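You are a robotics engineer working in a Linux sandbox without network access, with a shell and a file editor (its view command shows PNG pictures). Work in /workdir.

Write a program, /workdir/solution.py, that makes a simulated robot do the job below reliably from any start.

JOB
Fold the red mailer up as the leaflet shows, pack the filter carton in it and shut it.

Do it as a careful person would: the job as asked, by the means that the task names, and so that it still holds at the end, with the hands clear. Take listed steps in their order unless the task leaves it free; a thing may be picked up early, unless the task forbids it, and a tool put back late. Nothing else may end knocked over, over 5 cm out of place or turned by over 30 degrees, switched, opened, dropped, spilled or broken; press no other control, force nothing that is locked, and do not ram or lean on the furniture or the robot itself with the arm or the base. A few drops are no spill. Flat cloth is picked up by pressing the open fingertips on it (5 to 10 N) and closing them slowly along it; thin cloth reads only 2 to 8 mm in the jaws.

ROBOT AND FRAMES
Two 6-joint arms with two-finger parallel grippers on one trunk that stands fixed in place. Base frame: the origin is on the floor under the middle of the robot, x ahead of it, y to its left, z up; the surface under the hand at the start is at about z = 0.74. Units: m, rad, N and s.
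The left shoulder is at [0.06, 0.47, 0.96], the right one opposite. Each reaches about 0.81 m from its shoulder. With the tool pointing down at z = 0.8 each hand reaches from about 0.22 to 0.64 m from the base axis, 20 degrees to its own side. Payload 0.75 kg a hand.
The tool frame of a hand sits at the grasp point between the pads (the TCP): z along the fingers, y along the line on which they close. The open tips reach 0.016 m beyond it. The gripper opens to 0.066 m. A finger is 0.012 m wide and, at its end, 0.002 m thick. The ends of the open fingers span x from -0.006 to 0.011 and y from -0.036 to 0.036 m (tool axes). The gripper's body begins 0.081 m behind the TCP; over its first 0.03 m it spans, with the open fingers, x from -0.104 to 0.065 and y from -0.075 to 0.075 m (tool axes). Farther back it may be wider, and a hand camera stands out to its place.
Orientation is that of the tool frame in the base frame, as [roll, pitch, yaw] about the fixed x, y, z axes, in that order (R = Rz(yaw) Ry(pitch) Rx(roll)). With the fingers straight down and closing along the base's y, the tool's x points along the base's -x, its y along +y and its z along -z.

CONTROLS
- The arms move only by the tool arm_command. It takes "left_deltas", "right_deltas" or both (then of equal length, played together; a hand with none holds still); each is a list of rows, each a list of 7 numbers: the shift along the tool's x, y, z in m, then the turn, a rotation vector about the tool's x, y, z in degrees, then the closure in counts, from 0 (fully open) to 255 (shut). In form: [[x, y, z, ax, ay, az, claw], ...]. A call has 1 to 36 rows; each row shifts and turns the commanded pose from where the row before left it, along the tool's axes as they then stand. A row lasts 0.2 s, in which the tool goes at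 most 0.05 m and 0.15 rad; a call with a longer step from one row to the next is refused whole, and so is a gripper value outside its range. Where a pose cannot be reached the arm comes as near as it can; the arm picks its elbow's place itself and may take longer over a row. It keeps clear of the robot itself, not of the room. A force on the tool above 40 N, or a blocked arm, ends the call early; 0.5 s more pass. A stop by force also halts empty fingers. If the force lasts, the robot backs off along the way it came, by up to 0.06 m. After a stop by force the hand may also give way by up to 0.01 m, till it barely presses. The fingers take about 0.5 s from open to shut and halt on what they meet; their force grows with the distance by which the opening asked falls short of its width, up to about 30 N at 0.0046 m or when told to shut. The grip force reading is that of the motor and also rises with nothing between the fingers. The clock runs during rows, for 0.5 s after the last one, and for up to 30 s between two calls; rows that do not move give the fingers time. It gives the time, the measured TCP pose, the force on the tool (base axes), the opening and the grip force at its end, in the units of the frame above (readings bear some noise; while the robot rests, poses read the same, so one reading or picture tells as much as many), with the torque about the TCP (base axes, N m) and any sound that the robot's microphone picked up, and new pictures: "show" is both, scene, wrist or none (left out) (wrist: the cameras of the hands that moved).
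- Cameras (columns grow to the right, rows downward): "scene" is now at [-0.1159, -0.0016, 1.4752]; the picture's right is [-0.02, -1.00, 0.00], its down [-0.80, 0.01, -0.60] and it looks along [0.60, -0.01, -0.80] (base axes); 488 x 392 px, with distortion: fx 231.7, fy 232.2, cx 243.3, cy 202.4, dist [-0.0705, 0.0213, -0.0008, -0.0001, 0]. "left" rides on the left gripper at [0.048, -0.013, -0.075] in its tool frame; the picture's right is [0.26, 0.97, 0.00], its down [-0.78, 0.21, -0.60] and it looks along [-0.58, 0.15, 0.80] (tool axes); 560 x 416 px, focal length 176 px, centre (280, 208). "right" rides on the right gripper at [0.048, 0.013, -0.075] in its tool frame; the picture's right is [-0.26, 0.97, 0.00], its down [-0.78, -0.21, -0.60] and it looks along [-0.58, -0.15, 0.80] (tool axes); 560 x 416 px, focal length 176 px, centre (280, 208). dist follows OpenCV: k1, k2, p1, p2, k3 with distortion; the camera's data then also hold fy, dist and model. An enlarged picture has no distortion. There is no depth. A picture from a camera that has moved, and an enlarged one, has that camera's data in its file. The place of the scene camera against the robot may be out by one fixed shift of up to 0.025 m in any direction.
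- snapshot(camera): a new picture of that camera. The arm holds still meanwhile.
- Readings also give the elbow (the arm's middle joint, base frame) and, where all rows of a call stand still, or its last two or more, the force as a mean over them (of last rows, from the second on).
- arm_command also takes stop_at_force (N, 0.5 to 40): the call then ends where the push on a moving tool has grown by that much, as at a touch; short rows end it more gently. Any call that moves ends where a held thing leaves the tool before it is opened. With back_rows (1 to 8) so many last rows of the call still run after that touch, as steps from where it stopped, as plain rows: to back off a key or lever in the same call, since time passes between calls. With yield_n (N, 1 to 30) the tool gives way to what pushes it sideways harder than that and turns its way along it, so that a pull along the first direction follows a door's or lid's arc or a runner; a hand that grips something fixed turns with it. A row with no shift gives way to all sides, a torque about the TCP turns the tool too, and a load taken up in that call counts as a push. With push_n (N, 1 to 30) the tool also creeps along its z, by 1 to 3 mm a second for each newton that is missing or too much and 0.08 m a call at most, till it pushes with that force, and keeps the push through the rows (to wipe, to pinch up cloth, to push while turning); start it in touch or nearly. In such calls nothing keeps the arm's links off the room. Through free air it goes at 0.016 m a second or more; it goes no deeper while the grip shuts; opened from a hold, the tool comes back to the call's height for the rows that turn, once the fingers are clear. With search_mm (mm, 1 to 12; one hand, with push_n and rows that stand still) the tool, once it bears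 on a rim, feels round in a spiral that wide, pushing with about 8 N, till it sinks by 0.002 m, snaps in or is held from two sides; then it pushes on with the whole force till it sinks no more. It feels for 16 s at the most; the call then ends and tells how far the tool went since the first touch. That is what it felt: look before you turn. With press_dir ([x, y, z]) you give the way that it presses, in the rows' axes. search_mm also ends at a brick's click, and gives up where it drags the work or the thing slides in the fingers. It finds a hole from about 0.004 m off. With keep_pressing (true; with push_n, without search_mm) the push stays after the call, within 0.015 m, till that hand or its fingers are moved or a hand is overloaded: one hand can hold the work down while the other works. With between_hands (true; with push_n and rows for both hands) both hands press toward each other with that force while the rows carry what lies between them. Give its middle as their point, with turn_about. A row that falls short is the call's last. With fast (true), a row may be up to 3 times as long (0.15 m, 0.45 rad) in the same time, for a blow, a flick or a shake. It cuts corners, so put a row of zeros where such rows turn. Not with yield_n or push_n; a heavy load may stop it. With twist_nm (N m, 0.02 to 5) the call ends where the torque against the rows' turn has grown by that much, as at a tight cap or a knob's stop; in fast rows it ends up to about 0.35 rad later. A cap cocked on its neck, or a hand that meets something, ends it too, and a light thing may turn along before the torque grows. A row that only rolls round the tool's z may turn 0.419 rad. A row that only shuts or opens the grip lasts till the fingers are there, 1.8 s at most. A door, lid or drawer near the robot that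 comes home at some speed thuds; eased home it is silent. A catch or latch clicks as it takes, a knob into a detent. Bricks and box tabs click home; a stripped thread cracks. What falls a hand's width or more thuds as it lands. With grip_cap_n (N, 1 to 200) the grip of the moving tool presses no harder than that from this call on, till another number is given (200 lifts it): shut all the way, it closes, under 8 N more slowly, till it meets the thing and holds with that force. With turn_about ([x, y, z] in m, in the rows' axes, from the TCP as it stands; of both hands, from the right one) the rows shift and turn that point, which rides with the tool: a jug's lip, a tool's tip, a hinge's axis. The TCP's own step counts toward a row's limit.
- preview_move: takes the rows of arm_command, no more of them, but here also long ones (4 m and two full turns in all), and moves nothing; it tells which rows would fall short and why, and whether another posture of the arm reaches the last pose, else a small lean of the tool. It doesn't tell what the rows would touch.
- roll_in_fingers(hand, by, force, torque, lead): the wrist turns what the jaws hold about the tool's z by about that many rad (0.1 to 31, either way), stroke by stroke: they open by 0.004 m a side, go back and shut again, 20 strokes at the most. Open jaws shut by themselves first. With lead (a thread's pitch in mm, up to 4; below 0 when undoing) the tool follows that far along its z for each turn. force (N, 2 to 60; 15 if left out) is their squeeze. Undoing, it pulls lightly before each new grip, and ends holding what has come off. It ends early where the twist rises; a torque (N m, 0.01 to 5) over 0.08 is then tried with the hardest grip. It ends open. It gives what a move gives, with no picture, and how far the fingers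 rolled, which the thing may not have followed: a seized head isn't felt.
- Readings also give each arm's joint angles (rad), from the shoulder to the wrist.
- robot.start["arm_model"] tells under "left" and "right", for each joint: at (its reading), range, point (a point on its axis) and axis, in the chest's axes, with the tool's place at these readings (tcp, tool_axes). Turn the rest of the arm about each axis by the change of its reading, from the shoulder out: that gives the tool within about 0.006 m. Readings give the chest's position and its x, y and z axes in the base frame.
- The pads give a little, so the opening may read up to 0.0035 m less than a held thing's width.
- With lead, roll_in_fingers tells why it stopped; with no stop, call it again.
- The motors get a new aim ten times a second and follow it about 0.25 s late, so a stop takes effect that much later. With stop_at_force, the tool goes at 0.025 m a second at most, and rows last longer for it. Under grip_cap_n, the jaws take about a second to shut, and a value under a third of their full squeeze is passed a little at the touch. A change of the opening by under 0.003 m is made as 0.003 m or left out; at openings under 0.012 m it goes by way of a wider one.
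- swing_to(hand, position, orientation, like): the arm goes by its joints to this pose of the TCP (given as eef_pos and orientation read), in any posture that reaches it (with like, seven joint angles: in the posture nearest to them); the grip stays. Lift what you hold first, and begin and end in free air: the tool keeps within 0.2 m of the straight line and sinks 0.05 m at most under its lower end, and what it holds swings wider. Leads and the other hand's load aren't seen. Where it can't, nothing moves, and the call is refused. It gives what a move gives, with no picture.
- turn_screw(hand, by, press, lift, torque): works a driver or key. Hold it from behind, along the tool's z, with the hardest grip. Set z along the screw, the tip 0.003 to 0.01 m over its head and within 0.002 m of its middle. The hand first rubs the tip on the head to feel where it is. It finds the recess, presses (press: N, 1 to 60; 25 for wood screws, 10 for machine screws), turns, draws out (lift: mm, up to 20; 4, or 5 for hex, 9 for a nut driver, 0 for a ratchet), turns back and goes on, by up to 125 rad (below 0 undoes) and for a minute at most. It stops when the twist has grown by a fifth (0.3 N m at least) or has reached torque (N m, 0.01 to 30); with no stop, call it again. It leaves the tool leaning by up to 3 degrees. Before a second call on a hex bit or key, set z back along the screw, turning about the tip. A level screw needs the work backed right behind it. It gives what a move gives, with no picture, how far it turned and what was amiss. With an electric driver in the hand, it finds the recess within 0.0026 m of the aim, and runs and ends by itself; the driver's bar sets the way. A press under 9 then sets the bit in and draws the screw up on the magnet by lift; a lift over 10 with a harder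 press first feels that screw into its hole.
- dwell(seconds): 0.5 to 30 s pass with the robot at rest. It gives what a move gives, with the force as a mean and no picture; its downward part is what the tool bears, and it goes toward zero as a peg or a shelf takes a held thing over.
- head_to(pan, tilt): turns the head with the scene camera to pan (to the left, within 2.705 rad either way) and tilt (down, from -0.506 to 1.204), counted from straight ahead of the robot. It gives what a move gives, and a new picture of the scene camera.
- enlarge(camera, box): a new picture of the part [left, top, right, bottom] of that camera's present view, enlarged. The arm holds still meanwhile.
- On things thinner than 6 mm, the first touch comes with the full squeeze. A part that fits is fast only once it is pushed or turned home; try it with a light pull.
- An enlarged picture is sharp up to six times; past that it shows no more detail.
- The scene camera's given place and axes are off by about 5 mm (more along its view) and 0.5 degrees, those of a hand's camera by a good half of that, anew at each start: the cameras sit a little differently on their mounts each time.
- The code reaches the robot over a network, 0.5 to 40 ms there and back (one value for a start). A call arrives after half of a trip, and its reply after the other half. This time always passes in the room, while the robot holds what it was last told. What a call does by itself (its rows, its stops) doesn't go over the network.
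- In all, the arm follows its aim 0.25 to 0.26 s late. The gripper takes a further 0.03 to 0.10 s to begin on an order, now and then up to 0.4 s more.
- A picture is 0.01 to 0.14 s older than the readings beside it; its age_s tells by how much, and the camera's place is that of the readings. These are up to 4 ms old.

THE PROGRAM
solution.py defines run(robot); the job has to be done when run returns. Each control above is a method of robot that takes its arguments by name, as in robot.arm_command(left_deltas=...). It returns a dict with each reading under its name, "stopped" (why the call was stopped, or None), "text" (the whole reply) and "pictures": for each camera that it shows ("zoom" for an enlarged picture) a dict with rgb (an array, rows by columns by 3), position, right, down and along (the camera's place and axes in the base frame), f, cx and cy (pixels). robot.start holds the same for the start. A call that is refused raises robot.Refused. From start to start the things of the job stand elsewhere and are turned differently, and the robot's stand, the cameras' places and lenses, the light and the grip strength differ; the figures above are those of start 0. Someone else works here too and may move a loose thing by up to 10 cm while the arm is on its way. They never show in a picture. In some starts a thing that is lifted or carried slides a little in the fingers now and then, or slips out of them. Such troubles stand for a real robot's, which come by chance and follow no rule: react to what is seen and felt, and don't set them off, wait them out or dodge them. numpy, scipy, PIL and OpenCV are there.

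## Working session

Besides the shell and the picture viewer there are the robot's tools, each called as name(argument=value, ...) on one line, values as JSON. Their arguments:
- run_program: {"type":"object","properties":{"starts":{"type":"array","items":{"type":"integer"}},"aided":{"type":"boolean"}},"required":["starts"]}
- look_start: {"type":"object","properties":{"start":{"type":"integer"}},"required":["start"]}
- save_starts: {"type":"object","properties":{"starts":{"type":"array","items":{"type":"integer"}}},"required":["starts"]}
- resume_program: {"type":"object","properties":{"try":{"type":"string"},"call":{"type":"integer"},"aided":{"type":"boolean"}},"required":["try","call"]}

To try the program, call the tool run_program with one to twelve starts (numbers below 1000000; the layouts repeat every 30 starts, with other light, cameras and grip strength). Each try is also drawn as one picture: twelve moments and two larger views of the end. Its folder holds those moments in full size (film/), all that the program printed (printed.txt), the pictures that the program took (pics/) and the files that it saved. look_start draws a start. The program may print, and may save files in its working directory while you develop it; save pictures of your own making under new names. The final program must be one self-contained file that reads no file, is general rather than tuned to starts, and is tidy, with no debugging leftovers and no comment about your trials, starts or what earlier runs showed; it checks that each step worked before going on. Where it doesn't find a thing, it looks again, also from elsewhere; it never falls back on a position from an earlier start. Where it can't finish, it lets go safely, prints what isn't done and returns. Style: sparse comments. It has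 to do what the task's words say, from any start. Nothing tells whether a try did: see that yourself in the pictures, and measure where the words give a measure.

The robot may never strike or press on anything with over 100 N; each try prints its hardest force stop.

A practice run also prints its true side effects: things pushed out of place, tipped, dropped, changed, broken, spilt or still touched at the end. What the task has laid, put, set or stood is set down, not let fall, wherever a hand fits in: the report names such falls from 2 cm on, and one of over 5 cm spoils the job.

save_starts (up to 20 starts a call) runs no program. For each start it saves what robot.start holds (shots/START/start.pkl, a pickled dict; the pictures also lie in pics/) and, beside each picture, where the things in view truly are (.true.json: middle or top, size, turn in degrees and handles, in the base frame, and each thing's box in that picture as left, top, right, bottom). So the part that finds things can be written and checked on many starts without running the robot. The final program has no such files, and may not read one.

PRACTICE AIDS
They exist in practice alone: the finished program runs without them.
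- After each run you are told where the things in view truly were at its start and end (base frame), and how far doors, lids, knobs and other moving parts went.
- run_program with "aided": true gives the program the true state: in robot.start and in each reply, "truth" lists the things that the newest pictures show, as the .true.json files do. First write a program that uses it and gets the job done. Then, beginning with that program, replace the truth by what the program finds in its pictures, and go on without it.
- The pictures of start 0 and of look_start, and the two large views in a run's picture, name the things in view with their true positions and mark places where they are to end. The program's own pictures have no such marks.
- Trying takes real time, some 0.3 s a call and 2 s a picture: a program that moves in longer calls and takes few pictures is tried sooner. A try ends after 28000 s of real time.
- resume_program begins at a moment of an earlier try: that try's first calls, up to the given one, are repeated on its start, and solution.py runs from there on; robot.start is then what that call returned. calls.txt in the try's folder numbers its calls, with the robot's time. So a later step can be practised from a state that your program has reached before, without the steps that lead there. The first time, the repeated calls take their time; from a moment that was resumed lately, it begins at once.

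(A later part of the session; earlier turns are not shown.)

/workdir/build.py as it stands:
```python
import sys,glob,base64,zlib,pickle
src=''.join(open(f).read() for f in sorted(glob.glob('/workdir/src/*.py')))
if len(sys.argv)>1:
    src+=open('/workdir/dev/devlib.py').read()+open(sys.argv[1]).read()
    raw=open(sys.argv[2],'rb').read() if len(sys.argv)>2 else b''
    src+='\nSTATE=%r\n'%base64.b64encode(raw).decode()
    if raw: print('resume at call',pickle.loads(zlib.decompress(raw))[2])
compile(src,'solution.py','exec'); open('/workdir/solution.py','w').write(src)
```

View /workdir/pics/m.png

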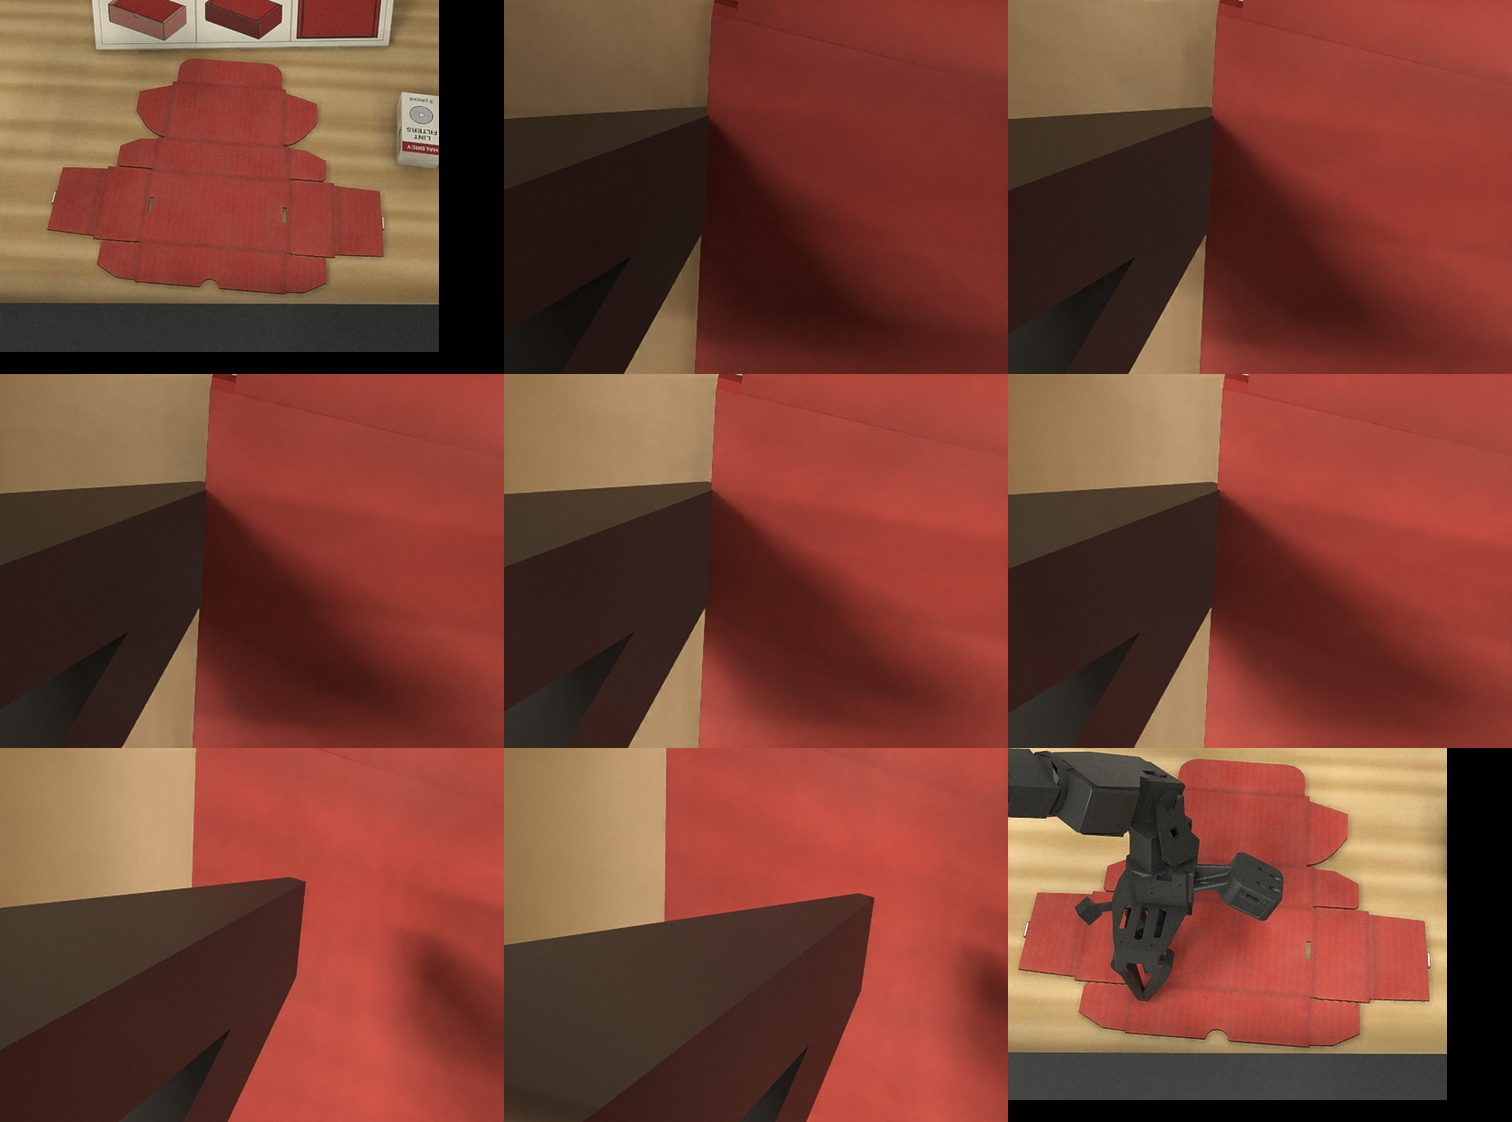

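```bash
cd /workdir; wc -l src/*.py dev/*.py build.py; ls runs
```

```text
  100 src/a_base.py
  239 src/b_arm.py
   89 src/c_model.py
  173 src/d_vision.py
   99 src/e_bench.py
   47 dev/base0.py
   46 dev/cal.py
   72 dev/devlib.py
   20 dev/exp_fr.py
   39 dev/fing.py
   25 dev/fr.py
   16 dev/fr2.py
   14 dev/fr3.py
   20 dev/fr4.py
   24 dev/fr5.py
   27 dev/fr6.py
   49 dev/kin0.py
   11 dev/mont.py
   10 dev/off.py
    8 dev/poly.py
   18 dev/rect.py
    3 dev/x1.py
   45 dev/x2.py
   37 dev/x3.py
   14 dev/x4.py
    8 dev/x5.py
   16 dev/x6.py
   73 dev/xlib.py
    8 build.py
 1350 total
003_start10
004_start11
005_start11
006_start11
006_start4
007_start11
007_start4
008_start19
009_start19
010_start19
011_start19
012_start19
013_start19
014_start19
015_start11
016_start11
017_start11
018_start11
019_start11
```

```bash
cd /workdir; cat src/a_base.py src/b_arm.py src/c_model.py
```

```text
"""Folds the red mailer, packs the filter carton in it and shuts it.

Lengths are in mm. Joint angles are in rad, all other angles in degrees.
The mailer's frame has its origin under the middle of the floor, x along the
long side and y toward the lid.
"""
from collections import namedtuple

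import cv2
import numpy as np
from scipy import ndimage
from scipy.optimize import least_squares
from scipy.spatial.transform import Rotation

TABLE = 740.0
EX, EY, EZ = np.eye(3)


class Failure(Exception):
    """A step could not be done."""


def vec(*values):
    return np.array(values, float)


def unit(v):
    return np.asarray(v, float) / np.linalg.norm(v)


def sin(deg):
    return np.sin(np.radians(deg))


def cos(deg):
    return np.cos(np.radians(deg))


def wrap(deg):
    return (deg + 180.0) % 360.0 - 180.0


def turn(rotvec):
    return cv2.Rodrigues(np.array(rotvec, float))[0]


def about(axis, deg):
    return turn(unit(axis) * np.radians(deg))


def rotvec_of(R):
    return Rotation.from_matrix(R).as_rotvec()


class Pose:
    """A rigid transform."""

    def __init__(self, p=(0, 0, 0), R=np.eye(3)):
        self.p, self.R = np.array(p, float), np.array(R, float)

    def __matmul__(self, other):
        return Pose(self.p + self.R @ other.p, self.R @ other.R)

    def __call__(self, points):
        return np.asarray(points, float) @ self.R.T + self.p

    def inv(self):
        return Pose(-self.R.T @ self.p, self.R.T)

    def moved(self, shift):
        return Pose(self.p + shift, self.R)

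    def toward(self, other, part):
        step = turn(part * rotvec_of(self.R.T @ other.R))
        return Pose(self.p + part * (other.p - self.p), self.R @ step)

    def twist(self):
        return np.r_[self.p, rotvec_of(self.R)]

    @property
    def yaw(self):
        return np.degrees(np.arctan2(self.R[1, 0], self.R[0, 0]))


def small_pose(twist):
    return Pose(twist[:3], turn(twist[3:]))


def on_table(x, y, yaw):
    return Pose((x, y, TABLE), about(EZ, yaw))


def axes(along, closing):
    """The hand's axes for fingers that point along one direction and close along another."""
    z = unit(along)
    y = unit(closing - z * np.dot(closing, z))
    return np.column_stack([np.cross(y, z), y, z])


DOWN = axes(-EZ, EY)


# ---------------------------------------------------------------- the arms

UPPER_ARM = vec(59.5, 0, 300)
FOREARM, WRIST_TO_TCP = 300.0, 199.7
TIP = Pose((3.5, 0, 16))  # midway between the ends of the fingers
OPEN = 66.0
STIFFNESS = vec(150, 330, 280, 30, 90, 15)  # N m / rad
DROOP = np.radians([0, 0.2, 0.12, 0.6, 0.2, 1.4])  # per N m of gravity
PLAY = np.radians([0.19, 0.47, 0.43, 0.16, 0.24, 0.18])  # half the band in which friction holds a joint
PLAY_PER_LOAD = np.radians([0, 0.087, 0, 0, 0, 0])
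ROW_TIME, MAX_ROWS = 0.2, 36

# A point of a path: the pose of the fingertips, their opening and the force they exert.
Way = namedtuple("Way", "pose gap push", defaults=(None, (0, 0, 0)))


class Arm:
    """One arm: its kinematics, its calibration and what its motors were last told."""

    def __init__(self, name, start):
        self.name = name
        self.sign = 1 if name == "right" else -1
        model = start["arm_model"][name]
        self.shoulder = 1000 * (vec(*model["point"][1]) + start["chest position"])
        self.limits = np.delete(model["range"], 2, axis=0)
        self.stand, self.offsets, self.hand = Pose(), np.zeros(6), TIP
        self.gap, self.push = OPEN, np.zeros(3)
        self.read(start)
        self.lose_aim()

    def chain(self, q):
        """The joints' axes, a point on each, and the TCP, as the motors count them."""
        spin = EZ * self.sign
        R, joint_axes, frames = np.eye(3), [], []
        for axis, angle in zip((spin, EY, EY, spin, EY, spin), q):
            joint_axes.append(R @ axis)
            R = R @ turn(axis * angle)
            frames.append(R)
        elbow = self.shoulder + frames[1] @ UPPER_ARM
        wrist = elbow + frames[2][:, 2] * FOREARM
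        points = [self.shoulder, self.shoulder, elbow, wrist, wrist, wrist]
        return np.array(joint_axes), np.array(points), Pose(wrist + R[:, 2] * WRIST_TO_TCP, R)

    def forward(self, q):
        return self.chain(q)[2]

    def inverse(self, tcp, near):
        w = tcp.p - tcp.R[:, 2] * WRIST_TO_TCP - self.shoulder
        upper, bend = np.linalg.norm(UPPER_ARM), np.arctan2(UPPER_ARM[0], UPPER_ARM[2])
        elbow = np.arccos(np.clip((w @ w - upper**2 - FOREARM**2) / (2 * upper * FOREARM), -1, 1))
        heading = np.arctan2(w[1], w[0])
        lean = np.arctan2(np.hypot(w[0], w[1]), w[2])
        lean -= np.arctan2(FOREARM * np.sin(elbow), upper + FOREARM * np.cos(elbow))
        M = (turn(EZ * heading) @ turn(EY * (lean + elbow))).T @ tcp.R
        options = []
        for flip in (1, -1):
            q = vec(self.sign * heading, lean - bend, elbow + bend,
                    self.sign * np.arctan2(flip * M[1, 2], flip * M[0, 2]),
                    flip * np.arccos(np.clip(M[2, 2], -1, 1)),
                    self.sign * np.arctan2(flip * M[2, 1], -flip * M[2, 0]))
            options.append(near + (q - near + np.pi) % (2 * np.pi) - np.pi)
        return min(options, key=lambda q: np.abs(q - near).sum())

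    def flange(self, q):
        return self.stand @ self.forward(q + self.offsets)

    def joints_for(self, pose, near):
        tcp = self.stand.inv() @ pose @ self.hand.inv()
        return self.inverse(tcp, near + self.offsets) - self.offsets

    def margin(self, q):
        """How far the joints are from their ends, from a straight elbow and from a straight wrist."""
        return min((q - self.limits[:, 0]).min(), (self.limits[:, 1] - q).min(), q[2] - 0.22)

    @property
    def pose(self):
        return self.flange(self.q) @ self.hand

    def sag(self, q):
        """How far gravity draws each joint from its aim, and the joint's play."""
        joint_axes, points, tcp = self.chain(q)
        shoulder, elbow, wrist = points[1:4]
        masses = ((1, 0.80, shoulder + 0.68 * (elbow - shoulder)),
                  (2, 0.73, elbow + 0.62 * (wrist - elbow)),
                  (5, 0.76, tcp((-12, 0, -110))))
        torque = np.zeros(6)
        for last, mass, centre in masses:
            lever = np.cross(joint_axes, centre - points)[:last + 1, 2]
            torque[:last + 1] -= 9.8e-3 * mass * lever
        return DROOP * torque, PLAY + PLAY_PER_LOAD * np.abs(torque)

    def aim_for(self, q, direction, push):
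        """The aim that takes the joints to q, moving in the given directions and exerting a force."""
        droop, play = self.sag(q)
        joint_axes, points, tcp = self.chain(q)
        torque = 1e-3 * np.cross(joint_axes, tcp(TIP.p) - points) @ push
        return q - droop + direction * play + torque / STIFFNESS

    def read(self, reply):
        rough = np.delete(reply[self.name + "_joint angles"], 2)
        R = Rotation.from_euler("xyz", reply[self.name + "_orientation"]).as_matrix()
        self.tcp = Pose(1000 * vec(*reply[self.name + "_eef_pos"]), R)
        self.q = self.inverse(self.tcp, rough)
        self.width = 1000 * reply[self.name + "_width"]

    def lose_aim(self):
        """Start afresh from the measured pose where the commanded one isn't known."""
        self.aim = self.q - self.sag(self.q)[0]
        self.direction, self.push, self.doubt = np.zeros(6), np.zeros(3), 1.0
        self.goal = self.q.copy()

    def expected(self, q, aims):
        """Where the joints come to rest in free air after these aims."""
        for aim in aims:
            droop, play = self.sag(q)
            q = np.clip(q, aim + droop - play, aim + droop + play)
        return q


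class Rig:
    """Moves the arms along paths, making up for their sag and friction."""

    def __init__(self, robot):
        self.robot = robot
        self.left, self.right = Arm("left", robot.start), Arm("right", robot.start)
        self.arms = (self.left, self.right)
        self.reply = robot.start

    def other(self, arm):
        return self.left if arm is self.right else self.right

    def take(self, reply):
        self.reply = reply
        for arm in self.arms:
            arm.read(reply)
        return reply

    def move(self, paths, speed=120.0, free=False, **options):
        """Plays one path for each given arm, point by point in step with each other.

        With free, the hands touch nothing heavy, so the miss at the end tells about the aim.
        """
        steps = {arm: [] for arm in paths}
        last = {arm: Way(arm.flange(arm.goal) @ arm.hand, arm.gap, arm.push) for arm in paths}
        for k in range(max(map(len, paths.values()))):
            ways = {arm: path[min(k, len(path) - 1)] for arm, path in paths.items()}
            count = max(self.rows_between(last[arm].pose, ways[arm].pose, speed) for arm in paths)
            for arm, way in ways.items():
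                way = Way(way.pose, last[arm].gap if way.gap is None else way.gap, vec(*way.push))
                for part in np.arange(1, count + 1) / count:
                    near = steps[arm][-1][0] if steps[arm] else arm.goal
                    q = arm.joints_for(last[arm].pose.toward(way.pose, part), near)
                    steps[arm].append((q, way.gap, last[arm].push + part * (way.push - last[arm].push)))
                last[arm] = way
        return self.play(steps, free, lead=speed < 100, **options)

    def swing(self, goals, speed=0.6, **options):
        """Takes arms through free air to the given joints, in a straight line of the joints."""
        count = max(int(np.abs(q - arm.goal).max() / (speed * ROW_TIME)) + 1 for arm, q in goals.items())
        steps = {arm: [(arm.goal + (q - arm.goal) * k / count, arm.gap, np.zeros(3)) for k in range(1, count + 1)]
                 for arm, q in goals.items()}
        return self.play(steps, True, **options)

    @staticmethod
    def rows_between(a, b, speed):
        angle = np.linalg.norm(rotvec_of(a.R.T @ b.R))
        by_turn = angle / min(0.12, speed * ROW_TIME / 110)
        return int(max(np.linalg.norm(b.p - a.p) / (speed * ROW_TIME), by_turn) - 1e-6) + 1

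    def play(self, steps, free, lead=False, **options):
        for arm, path in steps.items():
            if min(arm.margin(q) for q, _, _ in path) < 0.03:
                raise Failure(f"the {arm.name} arm cannot reach where it has to go")
        rows = {arm: [] for arm in steps}
        now = {arm: (arm.goal, arm.direction, arm.gap, arm.push) for arm in steps}
        for k in range(len(next(iter(steps.values())))):
            turned = {arm: np.where(np.abs(path[k][0] - now[arm][0]) > 4e-4,
                                    np.sign(path[k][0] - now[arm][0]), now[arm][1]) for arm, path in steps.items()}
            # Joints that reverse first take up their play, while the hand stands still.
            if lead and any(np.any((turned[a] != now[a][1])[1:3] & (np.abs(steps[a][k][0] - now[a][0])[1:3] > 3e-3))
                            for a in steps):
                for arm, (q, _, gap, push) in now.items():
                    rows[arm].append((arm.aim_for(q, turned[arm], push), gap))
            for arm, path in steps.items():
                q, gap, push = path[k]
                rows[arm].append((arm.aim_for(q, turned[arm], push), gap))
                now[arm] = (q, turned[arm], gap, push)
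        expected = {arm: arm.expected(arm.q, [aim for aim, _ in rows[arm]]) for arm in steps}
        for arm, state in now.items():
            arm.goal, arm.direction, arm.gap, arm.push = state
        self.send(rows, options)
        for arm in steps:
            if free and not arm.push.any():
                miss = arm.q - expected[arm]
                arm.aim = arm.aim + arm.doubt * miss
                arm.doubt = max(0.35, 0.7 * arm.doubt)
        return self.reply

    def send(self, rows, options):
        deltas = {arm: [] for arm in rows}
        for k in range(len(next(iter(rows.values())))):
            spans = {arm: (arm.forward(arm.aim), arm.forward(path[k][0])) for arm, path in rows.items()}
            twists = [(a.inv() @ b).twist() for a, b in spans.values()]
            parts = int(max(max(np.linalg.norm(t[:3]) / 48, np.linalg.norm(t[3:]) / 0.145) for t in twists)) + 1
            for arm, (a, b) in spans.items():
                arm.aim, gap = rows[arm][k]
                claw = float(np.clip(255 * (1 - gap / OPEN), 0, 255))
                for i in range(parts):
                    t = (a.toward(b, i / parts).inv() @ a.toward(b, (i + 1) / parts)).twist()
                    deltas[arm].append([*map(float, t[:3] / 1000), *map(float, np.degrees(t[3:])), claw])
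        total = len(next(iter(deltas.values())))
        for first in range(0, total, MAX_ROWS):
            call = {arm.name + "_deltas": d[first:first + MAX_ROWS] for arm, d in deltas.items()}
            extra = {k: v for k, v in options.items() if k != "show" or first + MAX_ROWS >= total}
            reply = self.take(self.robot.arm_command(**call, **extra))
            short = [f"{key}: {reply[key]}" for key in reply if " hand " in key and "row" in str(reply[key])]
            if reply["stopped"] or short:
                for arm in self.arms:
                    if reply["stopped"] or any(text.startswith(arm.name) for text in short):
                        arm.lose_aim()
                raise Stopped(reply["stopped"] or short[0])

    def settle(self, arms, within=1.2, tries=3):
        """Corrects the hands in free air till they are where their paths ended."""
        for _ in range(tries):
            off = [arm for arm in arms
                   if np.linalg.norm(arm.pose.p - (arm.flange(arm.goal) @ arm.hand).p) > within]
            if not off:
                return
            steps = {arm: [(arm.goal, arm.gap, np.zeros(3))] for arm in off}
            for arm in off:
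                arm.goal = np.where(np.abs(arm.q - arm.goal) > 1.2e-3, arm.q, arm.goal)
            self.play(steps, True)


class Stopped(Failure):
    """The robot ended a move early."""


# ---------------------------------------------------------------- the mailer

CARD = 2.7  # thickness
HALF_X, HALF_Y, WALL = 88.4, 51.5, 53.0
CARTON = vec(50, 100, 28)

# A panel as it lies in the flat blank: the point and the axis of its crease, and its corners.
# cuts lists the sides, by their first corner, that are cut edges and not creases.
Panel = namedtuple("Panel", "parent pivot axis corners cuts")


def symmetric(half):
    return half + [(-x, y) for x, y in reversed(half)]


def blank():
    panels = {
        "floor": Panel(None, None, None, symmetric([(88.4, -51.5), (88.4, 51.5)]), ()),
        "front": Panel("floor", (0, -51.5), -EX, symmetric([(8, -96), (11, -104.5), (85.6, -104.5), (85.6, -51.5)]),
                       (1, 5)),
        "back": Panel("floor", (0, 51.5), EX, symmetric([(85.6, 51.5), (85.6, 104.6)]), ()),
        "lid": Panel("back", (0, 104.6), EX, symmetric([(77.7, 104.6), (77.7, 204.3)]), ()),
        "tuck": Panel("lid", (0, 204.3), EX,
                      symmetric([(72.4, 204.3), (72.4, 227.3), (71, 236.3), (66.5, 244), (59, 249.4), (50, 250.8)]),
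                      tuple(range(11))),
    }
    ear = [(85, 54.7), (128.8, 54.8), (132.4, 58.4), (132.4, 86.7), (107.4, 101), (85, 102.3)]
    wing = [(77, 107.3), (88.2, 110.1), (99.7, 117.9), (110.8, 131.7), (120.9, 148.6), (120.9, 182), (77, 197.6)]
    for s in (-1, 1):
        sided = {
            "front ear": ("front", 85, [(x, -y) for x, y in ear], (1, 2, 3, 4)),
            "back ear": ("back", 85, ear, (1, 2, 3, 4)),
            "outer": ("floor", 88.4, [(88.4, -52.7), (141.4, -52.7), (141.4, 52.7), (88.4, 52.7)], ()),
            "top": (("outer", s), 141.4, [(141.4, -48.7), (148.2, -48.4), (148.2, 48.4), (141.4, 48.7)], (0, 2)),
            "inner": (("top", s), 148.2,
                      [(148.2, -48.4), (199.3, -45.7), (199.3, -12), (199.3, 12), (199.3, 45.7), (148.2, 48.4)],
                      (0, 1, 3, 4)),
            "wing": ("lid", 77, wing, tuple(range(6))),
        }
        for name, (parent, x, corners, cuts) in sided.items():
            panels[name, s] = Panel(parent, (s * x, 0), -s * EY, [(s * a, b) for a, b in corners], cuts)
    return panels


PANELS = blank()


def placed(angles):
    """Where each panel's flat coordinates lie in the mailer's frame, z = 0 in the middle of the card."""
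    frames = {}
    for name, panel in PANELS.items():
        if panel.parent is None:
            frames[name] = Pose((0, 0, CARD / 2))
        else:
            R, pivot = turn(panel.axis * np.radians(angles.get(name, 0.0))), vec(*panel.pivot, 0)
            frames[name] = frames[panel.parent] @ Pose(pivot - R @ pivot, R)
    return frames


def rim(name, sides, spacing=3.0):
    """Points along sides of a panel, each with a point further along and one further out."""
    corners = np.c_[PANELS[name].corners, np.zeros(len(PANELS[name].corners))]
    out = []
    for i in sides:
        a, b = corners[i], corners[(i + 1) % len(corners)]
        along = unit(b - a)
        outward = np.cross(along, EZ)
        outward *= np.sign(outward @ ((a + b) / 2 - corners.mean(0)))
        count = max(1, int(np.linalg.norm(b - a) / spacing))
        for part in (np.arange(count) + 0.5) / count:
            p = a + part * (b - a)
            out.append([p, p + along, p + outward])
    return np.array(out).reshape(-1, 3, 3)


FLAT_RIM = np.concatenate([rim(name, panel.cuts) for name, panel in PANELS.items()]) + EZ * CARD


def finger_rim():
    """The outlines of the open fingers' ends as a hand's camera sees them, in the tool's frame."""
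    out = []
    for s in (-1, 1):
        for a, b, outward in (((-1.3, 33, 16), (8.4, 33, 16), EZ), ((-1.3, 33, 16), (-8, 34.7, -4), -EX),
                              ((8.4, 35.3, 16), (12.6, 43.5, -4), EX + s * EY)):
            a, b = vec(*a) * (1, s, 1), vec(*b) * (1, s, 1)
            out += [[p, p + unit(b - a), p + outward] for p in np.linspace(a, b, 12)[2:-2]]
    return np.array(out)
```

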